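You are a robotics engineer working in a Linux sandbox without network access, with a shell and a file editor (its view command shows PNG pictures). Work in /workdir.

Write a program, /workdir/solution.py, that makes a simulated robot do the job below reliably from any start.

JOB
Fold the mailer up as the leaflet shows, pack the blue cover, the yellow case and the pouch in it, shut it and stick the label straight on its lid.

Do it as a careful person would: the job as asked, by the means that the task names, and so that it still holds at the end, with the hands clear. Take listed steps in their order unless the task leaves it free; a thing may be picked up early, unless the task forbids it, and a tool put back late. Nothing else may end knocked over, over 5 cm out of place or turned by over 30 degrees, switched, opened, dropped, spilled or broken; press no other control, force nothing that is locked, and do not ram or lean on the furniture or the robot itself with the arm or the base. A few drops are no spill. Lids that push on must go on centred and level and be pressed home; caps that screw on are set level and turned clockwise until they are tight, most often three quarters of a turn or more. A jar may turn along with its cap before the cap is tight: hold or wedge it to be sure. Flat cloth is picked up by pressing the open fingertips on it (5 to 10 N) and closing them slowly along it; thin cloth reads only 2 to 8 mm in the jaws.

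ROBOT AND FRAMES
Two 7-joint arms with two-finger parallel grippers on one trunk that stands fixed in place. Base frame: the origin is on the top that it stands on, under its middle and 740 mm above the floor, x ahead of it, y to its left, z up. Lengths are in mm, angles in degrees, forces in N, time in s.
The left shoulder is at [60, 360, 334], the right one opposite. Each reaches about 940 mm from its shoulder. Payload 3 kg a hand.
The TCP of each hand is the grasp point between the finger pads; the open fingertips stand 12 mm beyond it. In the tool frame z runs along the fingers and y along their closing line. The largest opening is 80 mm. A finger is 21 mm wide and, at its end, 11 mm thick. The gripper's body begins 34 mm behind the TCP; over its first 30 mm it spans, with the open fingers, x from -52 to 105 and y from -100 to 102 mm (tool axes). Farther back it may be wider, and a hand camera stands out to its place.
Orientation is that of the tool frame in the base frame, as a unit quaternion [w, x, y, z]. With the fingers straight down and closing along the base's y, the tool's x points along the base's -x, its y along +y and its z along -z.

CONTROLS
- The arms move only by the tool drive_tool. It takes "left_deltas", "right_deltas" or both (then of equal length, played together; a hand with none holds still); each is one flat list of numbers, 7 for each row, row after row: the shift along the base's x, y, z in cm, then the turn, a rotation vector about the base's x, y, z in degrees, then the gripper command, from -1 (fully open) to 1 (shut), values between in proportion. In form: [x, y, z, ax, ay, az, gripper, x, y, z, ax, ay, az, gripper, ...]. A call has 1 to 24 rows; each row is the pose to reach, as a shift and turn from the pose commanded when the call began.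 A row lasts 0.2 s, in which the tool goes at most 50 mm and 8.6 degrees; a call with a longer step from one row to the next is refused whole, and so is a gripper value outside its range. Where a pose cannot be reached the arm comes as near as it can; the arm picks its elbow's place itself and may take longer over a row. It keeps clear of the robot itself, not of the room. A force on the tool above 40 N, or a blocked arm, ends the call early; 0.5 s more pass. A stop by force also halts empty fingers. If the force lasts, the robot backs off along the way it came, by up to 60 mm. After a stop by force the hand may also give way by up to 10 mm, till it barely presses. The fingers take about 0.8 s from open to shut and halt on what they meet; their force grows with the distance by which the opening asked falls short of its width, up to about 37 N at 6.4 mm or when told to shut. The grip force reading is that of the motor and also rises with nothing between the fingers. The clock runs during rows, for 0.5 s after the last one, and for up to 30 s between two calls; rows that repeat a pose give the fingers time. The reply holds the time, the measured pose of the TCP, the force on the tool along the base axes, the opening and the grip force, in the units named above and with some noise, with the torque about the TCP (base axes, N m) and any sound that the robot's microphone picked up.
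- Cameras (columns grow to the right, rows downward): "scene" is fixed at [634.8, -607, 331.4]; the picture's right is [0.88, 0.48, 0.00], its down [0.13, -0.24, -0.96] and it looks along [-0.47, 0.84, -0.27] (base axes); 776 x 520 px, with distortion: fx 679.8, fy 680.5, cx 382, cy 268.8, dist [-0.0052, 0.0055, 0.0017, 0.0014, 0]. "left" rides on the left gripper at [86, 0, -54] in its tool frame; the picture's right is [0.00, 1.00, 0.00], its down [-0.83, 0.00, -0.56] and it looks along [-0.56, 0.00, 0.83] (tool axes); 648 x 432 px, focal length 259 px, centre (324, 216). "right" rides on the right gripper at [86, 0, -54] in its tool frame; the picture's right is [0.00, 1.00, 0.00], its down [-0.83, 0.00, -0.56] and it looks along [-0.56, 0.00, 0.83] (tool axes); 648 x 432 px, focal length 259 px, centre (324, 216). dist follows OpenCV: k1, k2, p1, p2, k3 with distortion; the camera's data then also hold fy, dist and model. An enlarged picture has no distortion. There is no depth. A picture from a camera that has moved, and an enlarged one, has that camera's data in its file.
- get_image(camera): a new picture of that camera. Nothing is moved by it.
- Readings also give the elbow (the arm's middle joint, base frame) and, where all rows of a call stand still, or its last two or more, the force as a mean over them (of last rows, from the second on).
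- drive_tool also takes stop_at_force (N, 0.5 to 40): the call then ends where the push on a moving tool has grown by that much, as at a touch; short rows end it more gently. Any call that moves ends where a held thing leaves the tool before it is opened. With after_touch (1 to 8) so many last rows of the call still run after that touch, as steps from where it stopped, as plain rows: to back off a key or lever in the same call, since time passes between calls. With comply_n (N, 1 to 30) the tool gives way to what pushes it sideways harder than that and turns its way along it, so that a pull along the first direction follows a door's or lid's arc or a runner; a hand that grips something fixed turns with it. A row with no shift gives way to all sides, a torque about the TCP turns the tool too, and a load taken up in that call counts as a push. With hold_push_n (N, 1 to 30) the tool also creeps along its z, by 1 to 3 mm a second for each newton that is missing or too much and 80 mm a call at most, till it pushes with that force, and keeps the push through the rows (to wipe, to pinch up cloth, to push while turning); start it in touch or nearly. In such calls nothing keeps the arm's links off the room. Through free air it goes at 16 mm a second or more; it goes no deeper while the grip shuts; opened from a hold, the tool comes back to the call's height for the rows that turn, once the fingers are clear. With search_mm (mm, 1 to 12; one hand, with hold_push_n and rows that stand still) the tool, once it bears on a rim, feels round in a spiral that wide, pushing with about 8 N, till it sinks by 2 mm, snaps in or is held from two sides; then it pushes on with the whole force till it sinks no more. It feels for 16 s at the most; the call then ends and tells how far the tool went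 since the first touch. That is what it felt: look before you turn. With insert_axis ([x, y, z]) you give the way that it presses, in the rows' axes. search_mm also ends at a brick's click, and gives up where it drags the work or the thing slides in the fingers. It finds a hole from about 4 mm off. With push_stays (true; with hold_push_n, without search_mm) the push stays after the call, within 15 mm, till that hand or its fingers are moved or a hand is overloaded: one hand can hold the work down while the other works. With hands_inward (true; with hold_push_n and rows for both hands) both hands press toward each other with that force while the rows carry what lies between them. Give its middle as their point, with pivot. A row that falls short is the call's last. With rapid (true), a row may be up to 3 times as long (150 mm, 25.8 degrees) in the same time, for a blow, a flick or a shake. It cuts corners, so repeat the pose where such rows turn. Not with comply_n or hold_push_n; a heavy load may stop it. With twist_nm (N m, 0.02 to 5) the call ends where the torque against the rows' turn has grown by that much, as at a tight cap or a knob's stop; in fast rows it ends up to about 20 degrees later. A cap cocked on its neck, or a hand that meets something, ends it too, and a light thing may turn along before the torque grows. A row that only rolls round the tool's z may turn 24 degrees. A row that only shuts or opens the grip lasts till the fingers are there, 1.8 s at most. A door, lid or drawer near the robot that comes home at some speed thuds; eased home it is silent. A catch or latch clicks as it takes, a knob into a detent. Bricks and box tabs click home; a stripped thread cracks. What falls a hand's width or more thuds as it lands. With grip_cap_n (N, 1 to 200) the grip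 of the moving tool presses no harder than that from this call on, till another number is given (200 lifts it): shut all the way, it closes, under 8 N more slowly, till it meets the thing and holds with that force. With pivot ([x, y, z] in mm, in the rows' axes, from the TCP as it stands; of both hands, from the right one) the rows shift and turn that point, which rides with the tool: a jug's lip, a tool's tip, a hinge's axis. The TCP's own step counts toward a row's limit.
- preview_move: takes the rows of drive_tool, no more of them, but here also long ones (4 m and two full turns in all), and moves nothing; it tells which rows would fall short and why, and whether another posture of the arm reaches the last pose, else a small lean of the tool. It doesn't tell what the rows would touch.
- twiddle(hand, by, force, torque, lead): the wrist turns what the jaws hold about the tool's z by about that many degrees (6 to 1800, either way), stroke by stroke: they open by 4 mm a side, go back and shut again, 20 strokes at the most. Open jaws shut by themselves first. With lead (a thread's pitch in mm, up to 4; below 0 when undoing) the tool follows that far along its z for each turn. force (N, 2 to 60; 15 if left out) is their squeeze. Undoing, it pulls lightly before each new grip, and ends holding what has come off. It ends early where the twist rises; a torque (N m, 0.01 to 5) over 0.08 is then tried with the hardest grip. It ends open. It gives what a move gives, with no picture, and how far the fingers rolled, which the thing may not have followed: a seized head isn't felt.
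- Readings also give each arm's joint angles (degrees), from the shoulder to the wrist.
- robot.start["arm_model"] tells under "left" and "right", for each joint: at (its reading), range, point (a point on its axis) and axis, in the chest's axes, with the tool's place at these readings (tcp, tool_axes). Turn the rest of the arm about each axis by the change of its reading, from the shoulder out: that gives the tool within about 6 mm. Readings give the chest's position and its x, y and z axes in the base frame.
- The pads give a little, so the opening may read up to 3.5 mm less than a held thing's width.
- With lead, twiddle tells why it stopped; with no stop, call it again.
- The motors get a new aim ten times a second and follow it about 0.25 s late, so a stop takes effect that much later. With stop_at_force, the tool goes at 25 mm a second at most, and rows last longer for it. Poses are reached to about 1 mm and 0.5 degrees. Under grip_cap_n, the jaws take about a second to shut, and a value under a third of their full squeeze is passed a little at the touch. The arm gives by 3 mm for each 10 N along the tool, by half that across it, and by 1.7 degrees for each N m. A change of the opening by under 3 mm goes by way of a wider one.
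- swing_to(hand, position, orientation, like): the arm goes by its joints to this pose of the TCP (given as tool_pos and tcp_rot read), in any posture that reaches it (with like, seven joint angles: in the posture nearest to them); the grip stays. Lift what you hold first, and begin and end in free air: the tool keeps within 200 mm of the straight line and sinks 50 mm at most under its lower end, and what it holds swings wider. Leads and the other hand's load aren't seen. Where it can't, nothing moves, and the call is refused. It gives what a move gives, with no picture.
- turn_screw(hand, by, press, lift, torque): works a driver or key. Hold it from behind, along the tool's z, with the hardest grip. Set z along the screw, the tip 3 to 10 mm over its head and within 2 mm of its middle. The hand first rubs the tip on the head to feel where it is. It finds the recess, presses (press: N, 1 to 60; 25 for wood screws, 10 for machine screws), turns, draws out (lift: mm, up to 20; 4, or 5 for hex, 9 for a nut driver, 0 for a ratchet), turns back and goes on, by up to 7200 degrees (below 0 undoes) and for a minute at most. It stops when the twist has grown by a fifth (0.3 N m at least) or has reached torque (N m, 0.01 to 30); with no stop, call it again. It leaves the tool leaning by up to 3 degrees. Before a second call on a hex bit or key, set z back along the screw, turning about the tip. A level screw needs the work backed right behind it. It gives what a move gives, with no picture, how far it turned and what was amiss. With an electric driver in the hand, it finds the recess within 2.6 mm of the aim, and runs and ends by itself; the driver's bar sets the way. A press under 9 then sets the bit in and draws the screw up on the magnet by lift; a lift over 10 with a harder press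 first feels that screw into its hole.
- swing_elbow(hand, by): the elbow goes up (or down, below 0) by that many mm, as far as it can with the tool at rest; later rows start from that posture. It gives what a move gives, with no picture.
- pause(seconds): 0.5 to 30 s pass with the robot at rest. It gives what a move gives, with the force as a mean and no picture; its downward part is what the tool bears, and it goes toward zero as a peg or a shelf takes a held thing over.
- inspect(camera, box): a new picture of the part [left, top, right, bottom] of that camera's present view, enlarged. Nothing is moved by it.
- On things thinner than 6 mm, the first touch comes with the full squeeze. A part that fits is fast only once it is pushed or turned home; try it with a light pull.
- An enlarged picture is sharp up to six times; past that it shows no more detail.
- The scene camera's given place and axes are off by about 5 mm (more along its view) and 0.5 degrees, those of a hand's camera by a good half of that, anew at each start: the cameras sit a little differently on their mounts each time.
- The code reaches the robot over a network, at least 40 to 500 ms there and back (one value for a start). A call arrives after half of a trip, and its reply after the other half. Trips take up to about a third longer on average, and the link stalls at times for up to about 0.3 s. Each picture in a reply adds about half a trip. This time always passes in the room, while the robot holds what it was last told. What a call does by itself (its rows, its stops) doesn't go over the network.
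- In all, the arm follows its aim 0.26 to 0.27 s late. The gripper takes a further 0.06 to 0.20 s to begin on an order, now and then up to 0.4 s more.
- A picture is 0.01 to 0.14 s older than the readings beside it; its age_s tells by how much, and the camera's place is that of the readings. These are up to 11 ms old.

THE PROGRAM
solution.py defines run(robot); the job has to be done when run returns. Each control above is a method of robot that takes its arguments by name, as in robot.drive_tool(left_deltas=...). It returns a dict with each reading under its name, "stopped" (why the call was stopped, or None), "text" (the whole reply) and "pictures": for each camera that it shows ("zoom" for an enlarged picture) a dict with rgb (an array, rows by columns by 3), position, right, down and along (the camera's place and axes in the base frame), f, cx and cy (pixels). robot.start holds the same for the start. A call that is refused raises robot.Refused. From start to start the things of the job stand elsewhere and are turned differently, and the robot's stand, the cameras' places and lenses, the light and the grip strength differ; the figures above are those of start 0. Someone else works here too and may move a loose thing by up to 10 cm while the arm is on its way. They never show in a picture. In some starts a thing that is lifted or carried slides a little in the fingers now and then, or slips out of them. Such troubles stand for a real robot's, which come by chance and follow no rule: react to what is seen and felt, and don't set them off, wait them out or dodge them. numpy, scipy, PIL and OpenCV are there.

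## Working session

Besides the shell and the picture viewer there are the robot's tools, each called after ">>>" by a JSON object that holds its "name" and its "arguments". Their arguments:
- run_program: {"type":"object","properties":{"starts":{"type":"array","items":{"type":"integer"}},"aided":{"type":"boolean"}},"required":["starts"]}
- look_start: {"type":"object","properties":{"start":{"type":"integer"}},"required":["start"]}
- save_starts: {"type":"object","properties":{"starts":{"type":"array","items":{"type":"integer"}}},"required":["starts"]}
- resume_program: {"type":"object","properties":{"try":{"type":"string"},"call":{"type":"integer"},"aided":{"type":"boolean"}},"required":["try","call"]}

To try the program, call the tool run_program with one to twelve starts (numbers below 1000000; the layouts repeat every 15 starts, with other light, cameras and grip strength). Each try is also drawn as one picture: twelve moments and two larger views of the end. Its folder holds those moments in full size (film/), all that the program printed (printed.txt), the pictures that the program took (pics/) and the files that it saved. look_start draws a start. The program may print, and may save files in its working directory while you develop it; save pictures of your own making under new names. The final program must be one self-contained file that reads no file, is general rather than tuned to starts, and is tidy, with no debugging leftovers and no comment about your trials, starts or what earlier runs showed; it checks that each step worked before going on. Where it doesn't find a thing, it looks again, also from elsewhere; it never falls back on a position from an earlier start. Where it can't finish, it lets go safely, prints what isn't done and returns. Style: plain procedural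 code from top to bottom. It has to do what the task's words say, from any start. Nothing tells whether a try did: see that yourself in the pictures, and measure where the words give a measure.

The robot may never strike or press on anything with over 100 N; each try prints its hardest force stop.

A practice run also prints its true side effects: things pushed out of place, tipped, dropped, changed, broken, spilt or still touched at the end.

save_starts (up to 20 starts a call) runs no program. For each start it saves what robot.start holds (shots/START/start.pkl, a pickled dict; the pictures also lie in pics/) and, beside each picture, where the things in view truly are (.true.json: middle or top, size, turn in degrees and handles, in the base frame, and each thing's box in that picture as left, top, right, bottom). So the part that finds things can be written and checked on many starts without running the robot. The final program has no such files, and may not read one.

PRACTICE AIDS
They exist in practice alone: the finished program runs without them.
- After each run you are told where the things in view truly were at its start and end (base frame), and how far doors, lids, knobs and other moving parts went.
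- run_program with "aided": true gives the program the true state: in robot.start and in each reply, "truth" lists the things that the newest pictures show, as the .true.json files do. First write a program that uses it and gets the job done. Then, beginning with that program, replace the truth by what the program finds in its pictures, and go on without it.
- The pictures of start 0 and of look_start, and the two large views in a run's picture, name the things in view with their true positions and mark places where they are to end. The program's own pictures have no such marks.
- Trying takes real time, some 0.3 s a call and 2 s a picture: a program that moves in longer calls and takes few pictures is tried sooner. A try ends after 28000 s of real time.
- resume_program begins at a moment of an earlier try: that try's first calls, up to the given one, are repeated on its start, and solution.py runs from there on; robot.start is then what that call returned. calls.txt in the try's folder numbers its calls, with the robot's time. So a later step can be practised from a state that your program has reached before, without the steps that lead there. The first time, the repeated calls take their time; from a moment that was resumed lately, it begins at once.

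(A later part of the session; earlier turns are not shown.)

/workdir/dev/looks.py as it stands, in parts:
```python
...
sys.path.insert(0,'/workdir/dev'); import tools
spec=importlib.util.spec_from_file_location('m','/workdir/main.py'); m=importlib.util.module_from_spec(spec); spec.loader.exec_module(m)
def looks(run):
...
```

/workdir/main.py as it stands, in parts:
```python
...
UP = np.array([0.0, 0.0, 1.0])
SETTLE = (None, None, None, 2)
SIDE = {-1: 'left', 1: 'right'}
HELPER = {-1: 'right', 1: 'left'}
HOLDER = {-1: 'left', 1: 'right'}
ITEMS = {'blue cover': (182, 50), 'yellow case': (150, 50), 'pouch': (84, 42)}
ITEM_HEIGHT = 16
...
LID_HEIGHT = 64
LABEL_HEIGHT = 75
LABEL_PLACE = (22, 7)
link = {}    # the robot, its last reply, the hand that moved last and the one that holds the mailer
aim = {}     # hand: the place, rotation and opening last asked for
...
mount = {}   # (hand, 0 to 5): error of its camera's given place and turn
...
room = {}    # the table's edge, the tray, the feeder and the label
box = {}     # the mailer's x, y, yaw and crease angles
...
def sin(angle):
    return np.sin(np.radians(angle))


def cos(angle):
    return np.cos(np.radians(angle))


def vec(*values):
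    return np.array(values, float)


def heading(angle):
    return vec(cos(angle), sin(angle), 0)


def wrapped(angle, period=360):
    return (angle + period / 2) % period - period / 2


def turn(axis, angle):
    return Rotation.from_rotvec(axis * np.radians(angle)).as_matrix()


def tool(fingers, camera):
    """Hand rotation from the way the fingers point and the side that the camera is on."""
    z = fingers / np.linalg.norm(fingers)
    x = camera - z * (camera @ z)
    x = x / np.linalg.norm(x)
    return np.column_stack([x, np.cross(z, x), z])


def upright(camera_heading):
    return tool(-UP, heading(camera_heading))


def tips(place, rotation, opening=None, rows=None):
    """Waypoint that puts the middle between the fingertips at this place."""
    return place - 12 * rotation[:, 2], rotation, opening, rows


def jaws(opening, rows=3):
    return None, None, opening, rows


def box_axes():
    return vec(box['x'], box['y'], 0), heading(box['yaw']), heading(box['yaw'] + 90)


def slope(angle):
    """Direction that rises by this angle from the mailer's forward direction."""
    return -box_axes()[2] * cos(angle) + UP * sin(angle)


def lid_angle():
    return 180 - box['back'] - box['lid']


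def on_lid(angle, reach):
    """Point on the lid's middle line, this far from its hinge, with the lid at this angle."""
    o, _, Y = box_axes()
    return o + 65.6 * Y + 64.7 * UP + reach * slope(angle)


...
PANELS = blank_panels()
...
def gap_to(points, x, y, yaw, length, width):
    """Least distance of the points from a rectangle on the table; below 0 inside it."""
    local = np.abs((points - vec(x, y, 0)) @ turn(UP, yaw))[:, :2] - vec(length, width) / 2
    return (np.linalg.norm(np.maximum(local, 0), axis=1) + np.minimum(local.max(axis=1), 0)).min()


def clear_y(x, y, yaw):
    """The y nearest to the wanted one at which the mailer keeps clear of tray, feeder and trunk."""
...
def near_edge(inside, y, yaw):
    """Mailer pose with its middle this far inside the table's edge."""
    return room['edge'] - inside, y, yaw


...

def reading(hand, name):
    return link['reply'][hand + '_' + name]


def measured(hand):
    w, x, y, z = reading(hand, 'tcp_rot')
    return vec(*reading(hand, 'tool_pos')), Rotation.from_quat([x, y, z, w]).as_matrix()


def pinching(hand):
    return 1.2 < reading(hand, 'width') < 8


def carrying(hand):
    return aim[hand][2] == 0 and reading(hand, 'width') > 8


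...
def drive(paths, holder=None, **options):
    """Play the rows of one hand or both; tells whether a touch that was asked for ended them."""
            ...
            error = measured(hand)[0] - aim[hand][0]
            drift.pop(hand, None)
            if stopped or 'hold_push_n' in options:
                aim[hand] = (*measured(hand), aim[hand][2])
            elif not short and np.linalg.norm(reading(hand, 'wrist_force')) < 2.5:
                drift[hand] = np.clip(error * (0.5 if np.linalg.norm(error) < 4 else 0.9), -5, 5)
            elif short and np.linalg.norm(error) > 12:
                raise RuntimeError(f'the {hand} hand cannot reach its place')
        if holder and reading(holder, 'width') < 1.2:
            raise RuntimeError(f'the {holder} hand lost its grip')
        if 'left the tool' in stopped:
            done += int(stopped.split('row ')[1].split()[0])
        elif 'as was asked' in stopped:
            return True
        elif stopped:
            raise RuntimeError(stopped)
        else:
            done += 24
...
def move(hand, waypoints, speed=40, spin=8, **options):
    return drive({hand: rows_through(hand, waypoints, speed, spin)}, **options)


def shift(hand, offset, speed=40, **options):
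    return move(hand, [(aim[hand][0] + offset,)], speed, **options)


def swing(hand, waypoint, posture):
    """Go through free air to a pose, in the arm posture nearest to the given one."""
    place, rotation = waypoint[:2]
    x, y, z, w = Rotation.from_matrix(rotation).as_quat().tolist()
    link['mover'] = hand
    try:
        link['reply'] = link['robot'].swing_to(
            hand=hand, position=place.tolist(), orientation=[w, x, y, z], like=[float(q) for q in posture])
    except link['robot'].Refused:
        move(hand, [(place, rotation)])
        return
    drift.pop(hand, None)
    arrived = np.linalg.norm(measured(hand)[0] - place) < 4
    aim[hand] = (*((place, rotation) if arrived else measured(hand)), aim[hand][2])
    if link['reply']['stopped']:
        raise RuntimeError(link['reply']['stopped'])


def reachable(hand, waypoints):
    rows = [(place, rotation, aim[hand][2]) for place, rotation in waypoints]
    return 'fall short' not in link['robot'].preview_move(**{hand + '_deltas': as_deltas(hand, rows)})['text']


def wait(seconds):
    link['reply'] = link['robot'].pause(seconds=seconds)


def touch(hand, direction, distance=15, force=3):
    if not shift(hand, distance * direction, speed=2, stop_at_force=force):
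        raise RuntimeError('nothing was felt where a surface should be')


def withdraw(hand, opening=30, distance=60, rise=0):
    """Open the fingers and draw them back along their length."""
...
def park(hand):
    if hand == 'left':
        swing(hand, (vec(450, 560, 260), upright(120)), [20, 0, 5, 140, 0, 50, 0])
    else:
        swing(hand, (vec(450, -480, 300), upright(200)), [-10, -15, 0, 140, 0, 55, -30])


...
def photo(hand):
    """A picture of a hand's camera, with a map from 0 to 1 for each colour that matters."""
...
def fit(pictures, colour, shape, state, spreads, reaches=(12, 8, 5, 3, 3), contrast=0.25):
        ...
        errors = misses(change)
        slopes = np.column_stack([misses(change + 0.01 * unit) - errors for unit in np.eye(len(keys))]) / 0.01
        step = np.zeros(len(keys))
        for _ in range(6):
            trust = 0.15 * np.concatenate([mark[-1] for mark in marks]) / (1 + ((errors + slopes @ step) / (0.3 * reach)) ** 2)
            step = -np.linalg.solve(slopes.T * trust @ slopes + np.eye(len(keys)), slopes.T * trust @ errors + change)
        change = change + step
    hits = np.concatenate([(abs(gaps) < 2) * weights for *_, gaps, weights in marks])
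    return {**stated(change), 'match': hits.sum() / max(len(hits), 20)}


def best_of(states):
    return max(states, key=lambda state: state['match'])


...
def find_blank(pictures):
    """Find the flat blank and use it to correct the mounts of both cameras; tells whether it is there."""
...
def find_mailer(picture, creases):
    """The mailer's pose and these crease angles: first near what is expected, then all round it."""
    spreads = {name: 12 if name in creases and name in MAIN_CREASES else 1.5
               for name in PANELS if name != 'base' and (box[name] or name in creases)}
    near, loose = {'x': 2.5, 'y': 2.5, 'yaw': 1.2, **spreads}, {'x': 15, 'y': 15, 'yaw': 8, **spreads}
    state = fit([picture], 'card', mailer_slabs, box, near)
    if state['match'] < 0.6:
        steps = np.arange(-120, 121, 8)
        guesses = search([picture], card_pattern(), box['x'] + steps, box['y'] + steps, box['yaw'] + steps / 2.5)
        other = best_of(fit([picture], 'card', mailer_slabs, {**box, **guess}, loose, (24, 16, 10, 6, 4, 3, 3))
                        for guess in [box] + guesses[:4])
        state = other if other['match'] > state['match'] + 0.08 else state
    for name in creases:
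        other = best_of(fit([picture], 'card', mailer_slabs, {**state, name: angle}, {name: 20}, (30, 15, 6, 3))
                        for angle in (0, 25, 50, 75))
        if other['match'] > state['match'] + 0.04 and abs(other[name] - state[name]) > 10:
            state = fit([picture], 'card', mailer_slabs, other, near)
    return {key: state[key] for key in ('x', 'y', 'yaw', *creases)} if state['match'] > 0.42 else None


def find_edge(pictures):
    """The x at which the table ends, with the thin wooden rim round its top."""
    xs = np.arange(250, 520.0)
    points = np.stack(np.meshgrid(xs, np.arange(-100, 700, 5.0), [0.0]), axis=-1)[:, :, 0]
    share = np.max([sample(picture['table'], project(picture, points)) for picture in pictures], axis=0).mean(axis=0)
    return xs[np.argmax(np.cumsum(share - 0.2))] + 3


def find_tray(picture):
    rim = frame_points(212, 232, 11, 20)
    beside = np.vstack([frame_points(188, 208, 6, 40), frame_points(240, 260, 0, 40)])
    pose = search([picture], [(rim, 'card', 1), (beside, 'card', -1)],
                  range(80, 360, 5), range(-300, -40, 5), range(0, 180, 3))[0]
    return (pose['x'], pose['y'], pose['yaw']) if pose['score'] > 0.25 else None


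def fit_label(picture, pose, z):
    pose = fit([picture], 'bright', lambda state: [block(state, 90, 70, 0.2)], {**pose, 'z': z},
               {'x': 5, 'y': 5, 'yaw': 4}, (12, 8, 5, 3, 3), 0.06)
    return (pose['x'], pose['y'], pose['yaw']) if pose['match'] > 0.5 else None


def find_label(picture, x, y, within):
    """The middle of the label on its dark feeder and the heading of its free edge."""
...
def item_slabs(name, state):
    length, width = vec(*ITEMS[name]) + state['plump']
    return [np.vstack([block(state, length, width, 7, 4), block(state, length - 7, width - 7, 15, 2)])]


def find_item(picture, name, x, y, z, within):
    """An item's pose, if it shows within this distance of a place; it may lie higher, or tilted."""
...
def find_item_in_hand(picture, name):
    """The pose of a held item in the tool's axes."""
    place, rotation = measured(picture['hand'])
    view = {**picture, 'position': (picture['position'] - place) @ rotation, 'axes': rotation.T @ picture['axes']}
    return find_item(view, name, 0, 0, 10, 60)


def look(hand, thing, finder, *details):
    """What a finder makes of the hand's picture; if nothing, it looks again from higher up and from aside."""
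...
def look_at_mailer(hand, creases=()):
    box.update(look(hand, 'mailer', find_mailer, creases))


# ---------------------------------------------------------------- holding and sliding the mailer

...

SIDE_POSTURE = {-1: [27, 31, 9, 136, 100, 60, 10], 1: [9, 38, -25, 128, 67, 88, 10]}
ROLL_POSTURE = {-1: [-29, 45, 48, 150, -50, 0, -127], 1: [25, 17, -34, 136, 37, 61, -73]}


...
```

```bash
cd /workdir && cat > /tmp/steps.py <<'E'
# ---------------------------------------------------------------- holding and sliding the mailer

def front_grip(x, angle, skew, reach=48, side=1):
    """Hand pose astride the front wall, which stands at this angle."""
    o, X, Y = box_axes()
    wall = slope(angle)
    place = o + x * X - 59 * Y + 1.5 * UP + reach * wall
    return place, tool(-wall * cos(skew) - side * X * sin(skew), side * X)


def pinch(hand):
    move(hand, [jaws(0)])
    if not pinching(hand):
        move(hand, [jaws(0)])
    expect(pinching(hand), 'the card is not between the fingers')


def bear_down(hand):
    """Press the held mailer lightly on the table."""
    for _ in range(4):
        force = reading(hand, 'wrist_force')[2]
        if 3 < force < 11:
            return
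        move(hand, [(aim[hand][0] + np.clip(0.3 * (force - 7), -2.5, 2.5) * UP, None, None, 2)])


def slide(hands, poses):
    """Slide the mailer through these poses; the first hand holds it, any other rides along."""
    o, _, _ = box_axes()
    pose = start = vec(box['x'], box['y'], box['yaw'])
    paths = {hand: [] for hand in hands}
    y = box['y']
    for goal in poses[-1:] if abs(wrapped(poses[-1][2] - box['yaw'])) < 6 else poses:
        way = vec(*goal) - pose
        way[2] = wrapped(way[2])
        count = int(max(np.linalg.norm(way[:2]) / 12, abs(way[2]) / 3.5)) + 2
        for x, wanted, yaw in np.linspace(pose, pose + way, count + 1)[1:]:
            y += np.clip(clear_y(x, wanted, yaw) - y, -15, 15)
            about = turn(UP, yaw - start[2])
            for hand in hands:
                place, rotation, opening = aim[hand]
                paths[hand].append((vec(x, y, 0) + about @ (place - o), about @ rotation, opening))
        pose = pose + way
    before = measured(hands[0])
    try:
        drive(paths, holder=hands[0])
    finally:
        after = measured(hands[0])
        about = after[1] @ before[1].T
        yaw = np.degrees(np.arctan2(about[1, 0], about[0, 0]))
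        o = after[0] + turn(UP, yaw) @ (o - before[0])
        box.update(x=o[0], y=o[1], yaw=box['yaw'] + yaw)


def hold_front(hand, x):
    """Have this hand grip the front wall from above, this far from its middle, and hold it upright."""
    if link['holder'] == hand and pinching(hand):
        return
    if link['holder'] == 'left':
        withdraw('left', rise=120)
        move('left', [(vec(room['edge'] + 70, 450, 250),)])
    if link['holder'] == 'right':
        withdraw('right', rise=120)
        move('right', [(vec(room['edge'] + 100, -170, 250),)])
        swing('left', front_grip(60, 85, 18, 170), [0, 10, 0, 140, 0, 60, -120])
    side = 1 if hand == 'left' else -1
    move(hand, [(*front_grip(side * (x + 20), max(box['front'], 60), 18, 150, side), 30)])
    look_at_mailer(hand, ['front'] if box['front'] < 75 else [])
    angle = box['front']
    move(hand, [front_grip(side * (x + 12), angle, 18, 87, side), SETTLE])
    move(hand, [front_grip(side * x, angle, 18, 48, side), SETTLE], speed=12)
    pinch(hand)
    if angle < 75:
        move(hand, [front_grip(side * x, angle, 18, 48, side) for angle in np.linspace(angle, 90, 9)[1:]] + [SETTLE], holder=hand)
        box['front'] = 90
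    link['holder'] = hand


def present(side):
    """Hold the mailer with this side jutting out over the table's edge."""
    hold_front(HOLDER[side], 80)
    slide([HOLDER[side]], [near_edge(2, 255, 118)] if side < 0 else [near_edge(30, 200, 88), near_edge(45, 140, 55)])
    bear_down(HOLDER[side])


# ---------------------------------------------------------------- the flat blank

def overhead(x, y, z):
    """Hand pose with the camera at this place, looking straight down."""
    rotation = tool(vec(-0.5625, 0, -0.8267), vec(-1, 0, 0))
    return vec(x, y, z) - rotation @ vec(86, 0, -54), rotation


def survey():
    """Look over the table from five places; if something is not found, again from higher up."""
    for rise in (0, 40, 80):
        move('left', [jaws(0, 1)])
        swing('left', overhead(330, 480, 400 + rise), [-15, -16, 0, 136, -9, 92, -12])
        left = [photo('left')]
        move('left', [(vec(370, 440, 230 + rise), upright(90))])
        left.append(photo('left'))
        park('left')
        move('right', [jaws(0, 1)])
        swing('right', overhead(260, 110, 420 + rise), [48, 12, 7, 105, 26, 86, 48])
        right = [photo('right')]
        for view in ([(vec(300, 130, 260 + rise), upright(270)), (vec(330, 220, 230 + rise), upright(355))],
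                     [(vec(260, 60, 240 + rise), upright(270))]):
            move('right', view)
            right.append(photo('right'))
        if find_blank([left[0], right[0], *left[1:], *right[1:]]):
            tray, label = find_tray(right[0]), find_label(left[0], 240, 600, 170)
            if tray and label:
                x, y, yaw = label
                room.update(edge=find_edge([left[0], right[0]]), tray=tray, label=label,
                            feeder=(x - 38 * cos(yaw), y - 38 * sin(yaw), yaw))
                return
    raise RuntimeError('the flat mailer, the tray or the label is not in sight')


def watch_blank(distance=190, creases=()):
    move('right', [(vec(box['x'] + 10, box['y'] - distance, 250), upright(270), 0)])
    look_at_mailer('right', creases)


def corner_grip(angle=0):
    return front_grip(-95, angle, -45, 55)


def overhang_missing(x, yaw):
    """How much farther the front wall must jut out for a hand to pinch its left corner."""
    corner = x - 95 * cos(yaw) + 114 * sin(yaw)
    hand_reach = max(16, 52 * cos(yaw - 45) + 42 * cos(yaw + 45))
    return room['edge'] + hand_reach + 4 - corner


def drag_blank():
    """Press a fingertip on the blank and draw it toward the table's edge; it slips by about a fifth."""
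    o, X, Y = box_axes()
    for way in range(8, 81, 2):
        swivel = np.clip(96 - box['yaw'], 0, 0.25 * way)
        if overhang_missing(box['x'] + way, box['yaw'] + swivel) < -5:
            break
    y = clear_y(box['x'] + way, box['y'], box['yaw'] + swivel)
    grip = 28 * Y - 145 * X
    move('right', [(o + grip + 75 * UP, upright(270), 0), (o + grip + 20 * UP,), SETTLE])
    touch('right', -UP)
    stroke = vec(way, np.clip(y - box['y'], -way, way), 0) + turn(UP, swivel) @ grip - grip
    move('right', [jaws(0, 4), (aim['right'][0] + stroke / 0.85, upright(270 + 1.3 * swivel))], speed=8, hold_push_n=12)
    shift('right', 50 * UP)
    box.update(x=box['x'] + way, yaw=box['yaw'] + swivel)


def pinch_corner(posture):
    """The left hand takes the flat front wall by its corner, watched by the right one."""
    def before():
        return corner_grip()[0] - 34 * box_axes()[2] + vec(4, 0, 0)

    move('left', [jaws(30, 1)])
    swing('left', (before() + 120 * UP, corner_grip()[1]), posture)
    move('left', [(before(),), SETTLE])
    look_at_mailer('right')
    expect(np.linalg.norm(before() - aim['left'][0]) < 12, 'the mailer has moved')
    move('left', [corner_grip(), SETTLE], speed=10)
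    pinch('left')


def turn_blank():
    """Bring the blank to where its lid end juts out over the table's edge."""
    watch_blank()
    for _ in range(6):
        if overhang_missing(box['x'], box['yaw']) > 0:
            drag_blank()
            watch_blank()
    expect(overhang_missing(box['x'], box['yaw']) < 3, 'the front wall does not jut out')
    move('right', [(vec(box['x'] - 10, -70, 260), upright(270))])
    pinch_corner([36, 60, -2, 86, -8, 118, -96])
    slide(['left'], [near_edge(55, 264, max(box['yaw'], 95)), near_edge(28, 335, 180)])
    withdraw('left', 40, 50, 150)
    watch_blank(230)
    expect(abs(wrapped(box['yaw'] - 180)) < 10 and abs(room['edge'] - box['x'] - 28) < 15, 'the blank did not follow')


def raise_back_wall():
    """Pin the base, lift the lid end from below and overbend the back crease so that it stays up."""
    o, X, Y = box_axes()
    rotation = tool(-UP * cos(22) + Y * sin(22), -Y)
    pin = np.clip(box['x'] - 320, 20, 50)
    place = o + pin * X - 36 * Y + 18.5 * UP
    clear = place + 75 * UP - 15 * Y, turn(X, -12) @ rotation
    swing('left', clear, [-24, 20, -10, 153, -120, -22, -5])
    move('left', [(place - 25 * rotation[:, 2], rotation, 60), (place - 6 * rotation[:, 2],)])
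    touch('left', rotation[:, 2])
    move('left', [jaws(60, 6)], hold_push_n=25, push_stays=True)

    def finger(pitch, roll=0):
        return turn(Y, -roll) @ tool(-Y * cos(pitch) - UP * sin(pitch), UP)

    def behind(x, reach, angle):
        return o + x * X + 59 * Y + 1.5 * UP + reach * (Y * cos(angle) + UP * sin(angle))

    def lift(angle):
        pitch, roll = np.interp(angle, [10, 60], [48, 22]), np.interp(angle, [10, 50], [18, 0])
        return tips(behind(0.3 * angle - 62, 215, angle), finger(pitch, roll))

    def bend(angle):
        facing = finger(np.interp(angle, [100, 140], [22, 35]))
        face = behind(pin - 38, 48, angle) + 1.5 * (Y * sin(angle) - UP * cos(angle))
        return tips(face + 10.5 * facing[:, 0] * np.clip((angle - 90) / 40, 0, 1), facing)

    ramp = finger(48, 18)
    swing('right', tips(behind(-62, 256, 0) + 100 * UP, ramp), [34, 19, 6, 138, 85, 39, 60])
    move('right', [tips(behind(-62, 256, 0) - 19 * UP, ramp, 0)], speed=20)
    move('right', [tips(behind(-62, 233, 0) - 19 * UP, ramp), tips(behind(-62, 231, 0) + 4 * UP, ramp),
                   tips(behind(-62, 222, 4), ramp)], speed=6)
    move('right', [lift(angle) for angle in range(10, 96, 5)], speed=20)
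    move('right', [bend(92)], speed=15)
    move('right', [bend(angle) for angle in range(95, 151, 5)], speed=10)
    wait(9)
    move('right', [bend(angle) for angle in range(140, 49, -10)] + [(bend(50)[0] + 90 * Y + 10 * UP,)], speed=20)
    move('right', [(o + 260 * Y + 200 * UP, finger(35))])
    move('left', [(place - 25 * rotation[:, 2],), (clear[0] - 25 * Y, clear[1])])
    box.update(back=78, lid=-15)
    look_at_mailer('right', ['back', 'lid'])
    expect(box['back'] > 62, 'the back wall does not stay up')


def raise_front_wall():
    """Fold the front wall up, bring the left side to the edge and take the wall at its right end."""
    if box['front'] < 25:
        pinch_corner([60, 50, -20, 110, -30, 130, -96])
        move('right', [(vec(room['edge'] + 60, -170, 260),)])
        move('left', [corner_grip(angle) for angle in range(5, 91, 5)], holder='left')
        box['front'] = 50
        slide(['left'], [near_edge(5, 320, 170), near_edge(-8, 270, 135), near_edge(-5, 252, 120), near_edge(15, 252, 112)])
        move('left', [corner_grip(angle) for angle in range(85, 49, -5)])
        withdraw('left', 40, 50)
        move('left', [front_grip(0, 50, 0, 125)])
    hold_front('left', 80)


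# ---------------------------------------------------------------- ears, side walls and wings

def side_view(side, height=150):
    o, X, _ = box_axes()
    return o + 190 * side * X + height * UP, tool(-side * X * cos(22) - UP * sin(22), UP)


def hook(crease, out, along, outside, pitch):
    """Waypoints for two open fingers at a flap: away from its crease, outside its wall, and raised."""
    rotation = tool(-out * cos(pitch) - along * sin(pitch), along)
    return lambda away, lead, rise=0: tips(crease + away * out + (lead + 29.2) * outside + rise * UP, rotation, 40)


def fold_ear(side, end, angle):
    """Sweep an ear round with one finger, then squeeze it against its wall with the other behind."""
    o, X, Y = box_axes()
    wall = end * Y * cos(angle) + UP * sin(angle)
    at = hook(o + 105 * side * X + 59 * end * Y + 1.5 * UP + 43 * wall, side * X, wall,
              end * Y * sin(angle) - UP * cos(angle), 22)
    hand = HELPER[side]
    move(hand, [at(75, 25, 45)])
    move(hand, [at(50, 25, 12), at(44, 25), SETTLE], speed=20)
    move(hand, [at(44, -5), at(38, -22), at(28, -35), at(-14, -35)], speed=8)
    move(hand, [jaws(14, 4)])
    wait(6)
    move(hand, [jaws(40), at(20, -35), at(50, -35, 12), at(75, -35, 45)], speed=15)


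def fold_ears(side):
    hand, ears = HELPER[side], [SIDE[side] + ' front ear', SIDE[side] + ' back ear']
    present(side)
    swing(hand, side_view(side), SIDE_POSTURE[side])
    look_at_mailer(hand, ['back', 'lid'] + ears)
    for ear, end, angle in zip(ears, (-1, 1), (89, 86)):
        if box[ear] < 60:
            fold_ear(side, end, angle)
            box[ear] = 86
    move(hand, [side_view(side)])
    look_at_mailer(hand, ['back'] + ears)
    expect(min(box[ear] for ear in ears) > 60, 'an ear has sprung back')
    link['clicks'] = 0


def roll_wall(side):
    """Lift a side wall from below and curl its lining in over the ears."""
    hand, name = HELPER[side], SIDE[side]
    o, X, Y = box_axes()
    out = side * X
    crease = o + 108 * out + 1.5 * UP + (-5 if side < 0 else -35) * Y
    lining = 63 if side < 0 else 66

    def across(angle):
        return out * cos(angle) + UP * sin(angle)

    def leading(place, pitch):
        return tips(place + 34.2 * across(pitch - 90), tool(-across(pitch), side * Y), 50)

    def lift(angle):
        curl = np.interp(angle, [0, 10, 30, 60, 85], [0, 8, 20, 38, 54])
        pitch = np.interp(angle, [20, 70], [55, 44])
        end = (crease + 63.5 * across(angle) + 6.5 * across(angle + curl / 2) - 1.5 * across(angle + curl + 90)
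               + np.interp(angle, [10, 60], [lining, 56]) * across(angle + curl))
        return leading(end - 20 * across(max(angle + curl, pitch)), pitch)

    def astride(height, pitch, opening, rows=None):
        place = crease + 2.5 * out + height * UP - opening / 2 * across(pitch - 90)
        return tips(place, tool(-across(pitch), side * Y), opening, rows)

    swing(hand, leading(crease + 150 * out + 110 * UP, 55), ROLL_POSTURE[side])
    move(hand, [leading(crease + 152 * out - 20 * UP, 55)], speed=20)
    move(hand, [lift(0)], speed=10)
    move(hand, [lift(angle) for angle in range(5, 86, 5)], speed=14)
    box.update({name + ' wall': 90, name + ' rim': 85, name + ' lining': 95})
    move(hand, [astride(45, 55, 50)], speed=6, spin=4)
    move(hand, [astride(40, 72, 50), astride(34, 84, 50), astride(27, 90, 42, 3)], speed=6, spin=4)
    move(hand, [astride(27, 90, opening, 2) for opening in (36, 30, 25)])


def latch_wall(side):
    """With the fingers astride the wall, squeeze it and press on its rim till both tabs click home."""
    hand = HELPER[side]
    o, X, _ = box_axes()
    out = side * X
    move(hand, [jaws(25, 8)], hold_push_n=12)
    centring = 105 - (aim[hand][0] - o) @ out
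    for _ in range(8):
        move(hand, [(aim[hand][0] + centring * out, None, 5, 8)], hold_push_n=6)
        centring = 0.25 * out @ reading(hand, 'wrist_force')
        move(hand, [(aim[hand][0] + centring * out, None, 9, 2), jaws(9, 12)], hold_push_n=28)
        centring = 0.2 * out @ reading(hand, 'wrist_force')
        if link['clicks'] >= 2:
            break
    move(hand, [(aim[hand][0] + centring * out, None, 9, 12)], hold_push_n=30)
    place = aim[hand][0]
    move(hand, [(place + 10 * UP, None, 30, 4), (place + 80 * UP,), (place + 50 * out + 190 * UP,)])
    expect(link['clicks'] >= 2, 'the tabs did not click home')


def fold_wall(side):
    name = SIDE[side]
    if box[name + ' wall'] or link['holder'] != HOLDER[side]:
        present(side)
    roll_wall(side)
    slide([HOLDER[side], HELPER[side]], [near_edge(40, 245, 95) if side < 0 else near_edge(85, 160, 58)])
    latch_wall(side)
    box.update({'back': 84, name + ' front ear': 90, name + ' back ear': 90})
    look_at_mailer(HELPER[side])
    box['front'] = 84


def fold_wing(side):
    hand, name = HELPER[side], SIDE[side] + ' wing'
    hold_front(HOLDER[side], 30 if side < 0 else 80)
    slide([HOLDER[side]], [near_edge(25, 200, 80), near_edge(15, 250, 112)] if side < 0 else [near_edge(40, 140, 48)])
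    bear_down(HOLDER[side])
    swing(hand, side_view(side, 210), SIDE_POSTURE[side])
    look_at_mailer(hand, ['lid', name])
    out = side * box_axes()[1]
    at = hook(on_lid(lid_angle(), 48) + 98 * out, out, slope(lid_angle()), slope(lid_angle() + 90), 10)
    move(hand, [at(100, 20, 40)])
    move(hand, [at(75, 20), at(40, 20), SETTLE], speed=20)
    move(hand, [at(40, -12), at(35, -28), at(22, -40), at(0, -38), at(-20, -35)], speed=8)
    move(hand, [jaws(12, 4)])
    wait(6)
    move(hand, [jaws(40), at(20, -35), at(75, -35, 30)], speed=15)
    move(hand, [side_view(side, 210)])
    box[name] = 90
    look_at_mailer(hand, ['lid', name])
    expect(box[name] > 70, 'the wing has sprung back')


# ---------------------------------------------------------------- packing

def box_view():
    o, X, Y = box_axes()
    return o + 40 * X - 70 * Y + 220 * UP, tool(-UP, X)


def place_box():
    """Set the box down with its front toward the tray."""
    shift('right', 60 * UP)
    park('right')
    hold_front('left', 30)
    slide(['left'], [near_edge(40, 190, 60), near_edge(45, 165, 20), near_edge(45, 125, -5)])
    withdraw('left', rise=60)
    move('left', [box_view()])
    look_at_mailer('left', ['lid'])
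    expect(abs(wrapped(box['yaw'] + 5)) < 10, 'the box did not follow')


def is_packed(name):
    """Whether an item lies inside the box, below its rim."""
    o, X, Y = box_axes()
    pose = find_item(photo('left'), name, box['x'], box['y'], 11 + ITEM_HEIGHT * list(ITEMS).index(name), 70)
    if not pose:
        return False
    corners = item_slabs(name, pose)[0] - o
    return abs(corners @ X).max() < 108 and abs(corners @ Y).max() < 66 and corners[:, 2].max() < 62


def seek(name):
    """Look for an item over the tray, then toward the box and over it."""
    x, y, _ = room['tray']
    for x, y, z in [(x, y, 220), (x + 60, y + 60, 260), (box['x'] - 40, box['y'] - 90, 280), (x + 90, y - 70, 260)]:
        move('left', [(vec(x + 20, y + 40, z), upright(60), 70)])
        pose = find_item(photo('left'), name, x, y, 14, 160)
        if pose:
            return pose
    raise RuntimeError(f'the {name} is not in sight')


def item_grip(name, pose):
    """Waypoints over an item and on it, as near to square and central as the arm can reach."""
    o, X, Y = box_axes()
    middle = vec(pose['x'], pose['y'], max(pose['z'], 8) + 10)
    if pose['z'] < 17:
        middle[2] = 24 if gap_to(middle[None], *room['tray'], 220, 240) < 20 else 18
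    by_box = gap_to(middle[None], box['x'], box['y'], box['yaw'], 280, 180) < 0
    yaw = 60 + wrapped(pose['yaw'] - 60, 180)
    for along, twist in [(8, 0), (22, 0), (45, 0), (22, 15), (22, -15), (22, 30), (22, -30)]:
        for way in (yaw, yaw + 180):
            spot = middle + min(along, ITEMS[name][0] / 2 - 20) * heading(way)
            rotation = turn(X, 15 * by_box) @ upright(way + twist)
            grip = [(spot - height * rotation[:, 2], rotation) for height in (85, 0)]
            if reachable('left', grip):
                return grip
    raise RuntimeError(f'the {name} is out of reach')


def pick(name):
    """Find an item, look again from close above it, and grip it."""
    pose = seek(name)
    for _ in range(4):
        above, on = item_grip(name, pose)
        move('left', [(vec(*above[0][:2], max(above[0][2], 170)), above[1]), above, SETTLE])
        near = find_item(photo('left'), name, pose['x'], pose['y'], 14, 110)
        expect(near, f'the {name} has gone from its place')
        moved, pose = np.hypot(near['x'] - pose['x'], near['y'] - pose['y']), near
        if moved < 12:
            break
    above, on = item_grip(name, pose)
    move('left', [(on[0] - 30 * on[1][:, 2], on[1]), SETTLE])
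    expect(not move('left', [on], speed=5, stop_at_force=8), f'a finger met something beside the {name}')
    move('left', [jaws(0, 4)])
    expect(abs(reading('left', 'width') - ITEMS[name][1] + 1) < 5, f'the {name} is not between the fingers')
    shift('left', 30 * UP, speed=15, holder='left')
    move('left', [(vec(*on[0][:2], max(130, on[0][2] + 70)),)], holder='left')


def put_in(name):
    """Stack the held item in the middle of the box, with the hand leaning clear of the lid."""
    o, X, Y = box_axes()
    move('left', [(o - 165 * Y + 160 * UP, tool(-UP, X))], holder='left')
    look_at_mailer('left')
    o, X, Y = box_axes()
    leaning = turn(X, 15) @ tool(-UP, X)
    down = leaning[:, 2]
    spot = o - 9 * Y + max(47, 31 + list(ITEMS).index(name) * ITEM_HEIGHT) * UP
    move('left', [(spot - 90 * down, leaning), SETTLE], holder='left')
    held = find_item_in_hand(photo('left'), name)
    expect(held, f'the {name} does not show in the hand')
    spot = spot - held['x'] * X - max(held['z'] - 10, 0) * down
    move('left', [(spot - 50 * down,), SETTLE], speed=15, holder='left')
    move('left', [(spot,)], speed=5, stop_at_force=10, holder='left')
    expect(np.linalg.norm(aim['left'][0] - spot) < 20, f'the {name} caught on the box')
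    move('left', [jaws(reading('left', 'width') + 7, 4), (spot - 90 * down,)], speed=20)


def pack(name):
    for _ in range(4):
        if not carrying('left'):
            move('left', [box_view()])
            look_at_mailer('left', ['lid'])
            if is_packed(name):
                return
            pick(name)
        put_in(name)
    raise RuntimeError(f'the {name} does not lie in the box')


# ---------------------------------------------------------------- the lid

def look_at_lid():
    o, X, Y = box_axes()
    move('right', [(o - 60 * X - 60 * Y + 290 * UP, tool(-UP, -X), 50)])
    look_at_mailer('right', ['lid', 'tuck'])


def crease_tuck():
    """Pinch the tuck flap by its tip, fold it forward and carry the lid forward with it."""
    park('left')
    move('right', [(vec(480, -120, 330), upright(180), 50)])
    look_at_lid()
    X, rest, start = box_axes()[1], lid_angle(), box['tuck']

    def at(lid, tuck, back=0):
        flap = slope(lid - tuck)
        return on_lid(lid, 114.5) + (46 + back) * flap, tool(-flap, -X)

    move('right', [(at(rest, start, 70)[0], at(rest, start + 12)[1]), SETTLE])
    move('right', [(at(rest, start)[0],), SETTLE], speed=15)
    move('right', [(*at(rest, start + 12), 0, 5)])
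    pinch('right')
    move('right', [at(rest, tuck) for tuck in np.linspace(start + 12, rest - 3, 16)[1:]], speed=20, holder='right')
    wait(4)
    move('right', [at(lid, lid - np.interp(lid, [64, rest], [8, 3])) for lid in np.linspace(rest, 64, 10)[1:]], speed=10)
    wait(4)
    move('right', [at(72, 58), at(80, 60), jaws(50, 4), at(80, 60, 50)], speed=15)
    shift('right', 80 * UP - 30 * box_axes()[2])
    box.update(back=90, lid=8, tuck=60)
    look_at_lid()
    expect(box['tuck'] > 40, 'the tuck flap has sprung back')


def shut_lid():
    """With the left hand behind the back wall, guide the tuck flap in and push the lid down."""
    look_at_lid()
    o, X, Y = box_axes()
    backing = tool(-Y * cos(24) - UP * sin(24), UP)

    def behind(gap):
        return tips(o + 33 * X + (66.5 + gap) * Y + 55 * UP - 10.5 * backing[:, 0], backing, 80)

    def guiding(lid, tuck, pitch=90, off=0):
        place = on_lid(lid, 114.5) - 15 * X + 28 * slope(lid - tuck) + (1.5 + off) * slope(lid - tuck + 90)
        return tips(place + 27.5 * slope(pitch + 90), tool(-slope(pitch), -X), 55)

    def pushing(lid, opening=80, rows=None):
        place = on_lid(lid, 68) - 15 * X + 1.5 * slope(lid + 90) - opening / 2 * Y
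        return tips(place, tool(-UP, -X), opening, rows)

    swing('left', (behind(100)[0] + 100 * X + 50 * UP, backing), [-37, 19, 33, 165, 84, 50, 0])
    move('left', [behind(50), behind(10), SETTLE])
    move('left', [behind(-1), SETTLE], speed=5)
    lid, tuck = lid_angle(), box['tuck']
    if lid > 19:
        move('right', [guiding(lid, tuck, off=60), guiding(lid, tuck, off=8), SETTLE])
        path = [(68, 76, 90), (55, 92, 90), (42, 100, 90), (30, 102, 88), (24, 101, 83), (19, 99, 77)]
        path = np.array([(lid, tuck, 90)] + [stage for stage in path if stage[0] < lid], float)
        move('right', [guiding(*stage) for pair in zip(path, path[1:]) for stage in np.linspace(*pair, 5)[1:]], speed=8)
        move('right', [pushing(17, 55, 4), pushing(15, 80, 4)])
    else:
        move('right', [pushing(50), pushing(25)])
    move('right', [pushing(10), pushing(5)], speed=3)
    move('right', [pushing(0), pushing(-3)], speed=2, stop_at_force=12)
    wait(4)
    shift('right', 60 * UP, speed=8)
    move('left', [behind(50), (behind(90)[0] + 100 * X + 80 * UP,)])
    move('right', [(o - 110 * X + 170 * UP,)])
    box.update(lid=92, tuck=87)
    look_at_mailer('right', ['lid'])
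    expect(lid_angle() < 10, 'the lid does not stay shut')
    box['lid'] = 92


# ---------------------------------------------------------------- the label

def label_grip(middle, toward, pitch, back=0, rise=0):
    """Waypoint with the fingertips 14 mm inside the label's free edge."""
    rotation = tool(-toward * cos(pitch) - UP * sin(pitch), np.cross(UP, toward))
    return tips(middle + (31 + back) * toward + rise * UP, rotation)[:2]


def take_label():
    """Pinch the label by the edge that juts out of the feeder and peel it off."""
    shift('right', vec(60, -120, 90))
    park('right')
    x, y, yaw = room['label']
    move('left', [jaws(30, 1)])
    swing('left', label_grip(vec(x, y, LABEL_HEIGHT), heading(yaw), 30, 90, 110), [-60, 28, 22, 131, -30, 85, -92])
    x, y, yaw = look('left', 'label', find_label, x, y, 120)
    move('left', [label_grip(vec(x, y, LABEL_HEIGHT), heading(yaw), 30, 45, 30)])
    x, y, yaw = room['label'] = look('left', 'label', find_label, x, y, 110)
    middle, toward = vec(x, y, LABEL_HEIGHT + 1), heading(yaw)
    move('left', [label_grip(middle, toward, 30, 40), SETTLE])
    move('left', [label_grip(middle, toward, 30), SETTLE], speed=10)
    move('left', [(*label_grip(middle, toward, 30, 0, 6), 0, 5)])
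    move('left', [label_grip(middle, toward, 30, 5, 15), label_grip(middle, toward, 30, 20, 45)], speed=4)
    move('left', [label_grip(middle, toward, 30, 60, 90)], speed=10)
    expect(not fit_label(photo('left'), {'x': x, 'y': y, 'yaw': yaw}, LABEL_HEIGHT), 'the label is still on the feeder')
    link['holder'] = 'left'


def label_spot():
    o, X, Y = box_axes()
    return o + LABEL_PLACE[0] * X + LABEL_PLACE[1] * Y + 63.5 * UP


def lay_label():
    """Roll the label onto the lid; the upper finger then pins it while the lower one pulls off its glue."""
    x = room['edge']
    move('left', [label_grip(vec(x + 50, 350, 200), heading(-20), 38), label_grip(vec(x + 30, 150, 200), heading(-70), 38),
                  label_grip(label_spot(), -box_axes()[2], 38, 15, 110), SETTLE], speed=25, spin=6)
    look_at_mailer('left')
    spot, toward = label_spot(), -box_axes()[2]
    move('left', [label_grip(spot, toward, 34, -19, 62), SETTLE], speed=10)
    move('left', [label_grip(spot, toward, 34, *stage) for stage in [(-18, 48), (-10, 37), (-5, 24), (-2, 13)]]
         + [jaws(0, 4)], speed=4)
    link['holder'] = None
    move('left', [label_grip(spot, toward, *stage) for stage in np.linspace((34, -2, 13), (96, -6, 11), 13)[1:]])
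    move('left', [(*label_grip(spot, toward, 96, -15, 10), 18, 4)])
    touch('left', -UP, 16, 3)
    place = aim['left'][0]
    move('left', [jaws(18, 3)] + [(place + (opening - 18) / 2 * toward, None, opening, 1) for opening in range(24, 81, 7)]
         + [SETTLE], hold_push_n=5)
    shift('left', 60 * UP, speed=10)


def press_label():
    """Press the label down all over and see that it sits straight."""
    move('left', [(*box_view(), 0)])
    look_at_mailer('left')
    x, y, yaw = look('left', 'label', find_label_on_lid)
    along, across = heading(yaw), heading(yaw + 90)
    for a, b in [(0, 0), (-32, -22), (-32, 22), (0, 22), (0, -22), (32, -22), (32, 22), (34, 0)]:
        spot = vec(x, y, LID_HEIGHT) + a * along + b * across
        move('left', [tips(spot + 30 * UP, tool(-UP, across)), tips(spot + 10 * UP, tool(-UP, across))])
        touch('left', -UP, 20, 6)
        shift('left', 25 * UP)


def final_check():
    move('left', [box_view()])
    look_at_mailer('left')
    x, y, yaw = look('left', 'label', find_label_on_lid)
    park('left')
    expect(np.linalg.norm((vec(x, y, 0) - label_spot())[:2]) < 15 and abs(wrapped(yaw + 90 - box['yaw'])) < 6,
           'the label is askew')


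# ---------------------------------------------------------------- the job

STEPS = [
    ('look over the table', survey),
    ('turn the blank', turn_blank),
    ('raise the back wall', raise_back_wall),
    ('raise the front wall', raise_front_wall),
    ('fold the left ears in', fold_ears, -1),
    ('roll the left wall in', fold_wall, -1),
    ('fold the right ears in', fold_ears, 1),
    ('roll the right wall in', fold_wall, 1),
    ('fold the right wing', fold_wing, 1),
    ('fold the left wing', fold_wing, -1),
    ('set the box down for packing', place_box),
    ('pack the blue cover', pack, 'blue cover'),
    ('pack the yellow case', pack, 'yellow case'),
    ('pack the pouch', pack, 'pouch'),
    ('fold the tuck flap', crease_tuck),
    ('shut the lid', shut_lid),
    ('take the label', take_label),
    ('lay the label on the lid', lay_label),
    ('press the label down', press_label),
    ('see that the label sits straight', final_check),
]


def back_off(hand):
    """Get a hand clear of the work; it keeps what it carries."""
    try:
        if carrying(hand):
            shift(hand, max(160 - aim[hand][0][2], 10) * UP, speed=15)
        else:
            withdraw(hand, max(aim[hand][2], 40), 60, max(140 - aim[hand][0][2], 20))
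    except (RuntimeError, link['robot'].Refused) as trouble:
        print(f'The {hand} hand could not back off: {trouble}.')


def let_go():
    """Set down whatever is carried, on the tray, and take both hands away."""
    try:
        if carrying('left'):
            move('left', [(vec(*room['tray'][:2], 130), upright(60)), (vec(*room['tray'][:2], 70),)])
            shift('left', -50 * UP, speed=4, stop_at_force=4)
            withdraw('left', 70)
        for hand in ('left', 'right'):
            back_off(hand)
        park('left')
        park('right')
    except (RuntimeError, link['robot'].Refused) as trouble:
        print(f'The hands could not be cleared: {trouble}.')


def attempt(title, step, *details):
    """Run a step, up to four times; tells whether it worked."""
    for _ in range(4):
        try:
            step(*details)
            return True
        except (RuntimeError, link['robot'].Refused) as trouble:
            print(f'Could not {title}: {trouble}.')
            if link['mover'] != link['holder']:
                back_off(link['mover'])
    return False


def begin(robot):
    link.update(robot=robot, reply=robot.start, clicks=0, mover='left', holder=None)
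    for hand in ('left', 'right'):
        aim[hand] = (*measured(hand), reading(hand, 'width'))
        mount.update({(hand, part): 0.0 for part in range(6)})
    box.update({name: 0.0 for name in PANELS if name != 'base'})


def run(robot):
    begin(robot)
    for index, step in enumerate(STEPS):
        if not attempt(*step):
            let_go()
            print('Not done:', '; '.join(title for title, *_ in STEPS[index:]) + '.')
            return
    print('The mailer is folded, packed, shut and labelled.')
E
python3 - <<'E'
s=open('/workdir/main.py').read()
def sub(a,b):
    global s
    assert a in s,a
    s=s.replace(a,b)
s=s[:s.index('# ---------------------------------------------------------------- holding')]+open('/tmp/steps.py').read()
sub("def reading(hand, name):",'''def expect(condition, complaint):
    if not condition:
        raise RuntimeError(complaint)


def reading(hand, name):''')
sub("""    if not shift(hand, distance * direction, speed=2, stop_at_force=force):
        raise RuntimeError('nothing was felt where a surface should be')""","""    expect(shift(hand, distance * direction, speed=2, stop_at_force=force), 'nothing was felt where the card should be')""")
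sub("""        if holder and reading(holder, 'width') < 1.2:
            raise RuntimeError(f'the {holder} hand lost its grip')""","""        expect(not holder or reading(holder, 'width') > 1.2, f'the {holder} hand lost its grip')""")
sub("""    if link['reply']['stopped']:
        raise RuntimeError(link['reply']['stopped'])""","""    expect(not link['reply']['stopped'], link['reply']['stopped'])""")
sub("ITEMS = {","""SIDE_POSTURE = {-1: [27, 31, 9, 136, 100, 60, 10], 1: [9, 38, -25, 128, 67, 88, 10]}
ROLL_POSTURE = {-1: [-29, 45, 48, 150, -50, 0, -127], 1: [25, 17, -34, 136, 37, 61, -73]}
ITEMS = {""")
sub("""'match': hits.sum() / max(len(hits), 20)}""","""'match': hits.sum() / max(len(hits), 20), 'merit': (1.4 * hits - 0.4).sum()}""")
sub("""    \"\"\"Adjust a state till its shape's outline lies on the colour's edges; 'match' is the share that does.\"\"\"""",
"""    \"\"\"Adjust a state till its shape's outline lies on the colour's edges.

    'match' is the share of the outline that does; 'merit' also grows with its length.
    \"\"\"""")
sub("key=lambda state: state['match'])","key=lambda state: state['merit'])")
sub("state = other if other['match'] > state['match'] + 0.08 else state","state = other if other['merit'] > state['merit'] + 25 else state")
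sub("for angle in (0, 25, 50, 75))","for angle in (-15, 5, 30, 55, 80))")
sub("if other['match'] > state['match'] + 0.04 and abs","if other['merit'] > state['merit'] + 15 and abs")
open('/workdir/main.py','w').write(s)
E
python3 /tmp/e.py | sed 's/np.float64//g' | tail -12; sed -n 1,60p dry.py
```

```text
left_ears1 +1,+2,0 lfe0(0) lbe0(-1) | -1,0,+1 lfe1(0) lbe-3(-1) | +2,+2,0 lfe0(0) lbe0(-1)
left_ears2 +3,+1,0 lfe86(88) lbe86(82) | +1,0,0 lfe86(87) lbe86(82) | +3,+1,0 lfe86(87) lbe86(78)
right_ears1 +1,-1,0 rfe0(0) rbe0(-1) | -1,+1,0 rfe0(0) rbe1(-1) | -1,-1,0 rfe0(0) rbe1(-1)
right_ears2 0,-1,0 rfe86(88) rbe86(77) | -4,0,0 rfe86(87) rbe86(?) | 0,-1,0 rfe86(86) rbe86(79)
right_wing1 +2,-1,0 rwg-1(0) | -1,0,0 rwg0(0) | 0,-1,0 rwg-1(-1)
right_wing2 +1,-1,-1 rwg89(92) | -1,-1,0 rwg89(91) | 0,0,0 rwg89(89)
left_wing1 +1,+1,0 lwg0(1) | 0,0,0 lwg0(1) | +1,0,0 lwg1(1)
left_wing2 +2,+1,0 lwg89(91) | -1,-1,0 lwg89(91) | +3,0,-1 lwg89(90)
crease_tuck1 0,+1,0 l-20(-16) t2(0) | +1,+1,0 l-18(-15) t-3(0)
crease_tuck2 0,-1,0 l8(8) t61(61) | +1,-3,+1 l7(7) t60(60)
shut_lid1 0,0,0 l84(92) | +1,0,0 l84(91)
lay_label2 +1,+1,-1 | 0,0,0
# dry.py start : kinematic dry run of main.py
import sys,os,json,glob,pickle; sys.path.insert(0,'/workdir/dev'); import kin, wrap, numpy as np
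s=int(sys.argv[1]); os.makedirs('/tmp/dry_start%d'%s,exist_ok=True); os.chdir('/tmp/dry_start%d'%s); open('log.txt','w').close()
T={}
for f in glob.glob('/workdir/shots/%d/pics/*.true.json'%s):
    for t in json.load(open(f))['things']: T[t['name']]=t
T.setdefault('order tray',{**T['yellow case'],'name':'order tray'}); T.setdefault('label feeder',{**T['label'],'name':'label feeder'})
d=pickle.load(open('/workdir/shots/%d/start.pkl'%s,'rb')); m=wrap.m
class F(kin.Fake):
    def reply(s,**x):
        r=super().reply(**x)
        for k,v in x.items():
            if k.startswith('IK') and (int(v.split('err')[1].split()[0])>2 or int(v.split('margin')[1].split()[0])<6): print(wrap.caller(),k,v)
        for h in s.q: r[h+'_wrist_force']=[0,0,6]; r[h+'_width']=max(r[h+'_width'],2.5)
        return r
    def drive_tool(s,**k):
        r=super().drive_tool(**k)
        if 'stop_at_force' in k: r['stopped']='as was asked'
        return r
def t_mailer(h,c=()):
    b=m.box
    if 'turn_blank'==wrap.S['step']:
        while m.overhang_missing(b['x'],b['yaw'])>-4: b['x']+=2; b['yaw']+=np.clip(96-b['yaw'],0,.45)
wrap.STAND.update(find_mailer=t_mailer,find_item_in_hand=lambda *a:-8)
wrap.go(F(d['left_joint angles'],d['right_joint angles'],list(T.values())))
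os.system("grep -A12 'FAILED' log.txt; grep -c '^# done' log.txt")
```

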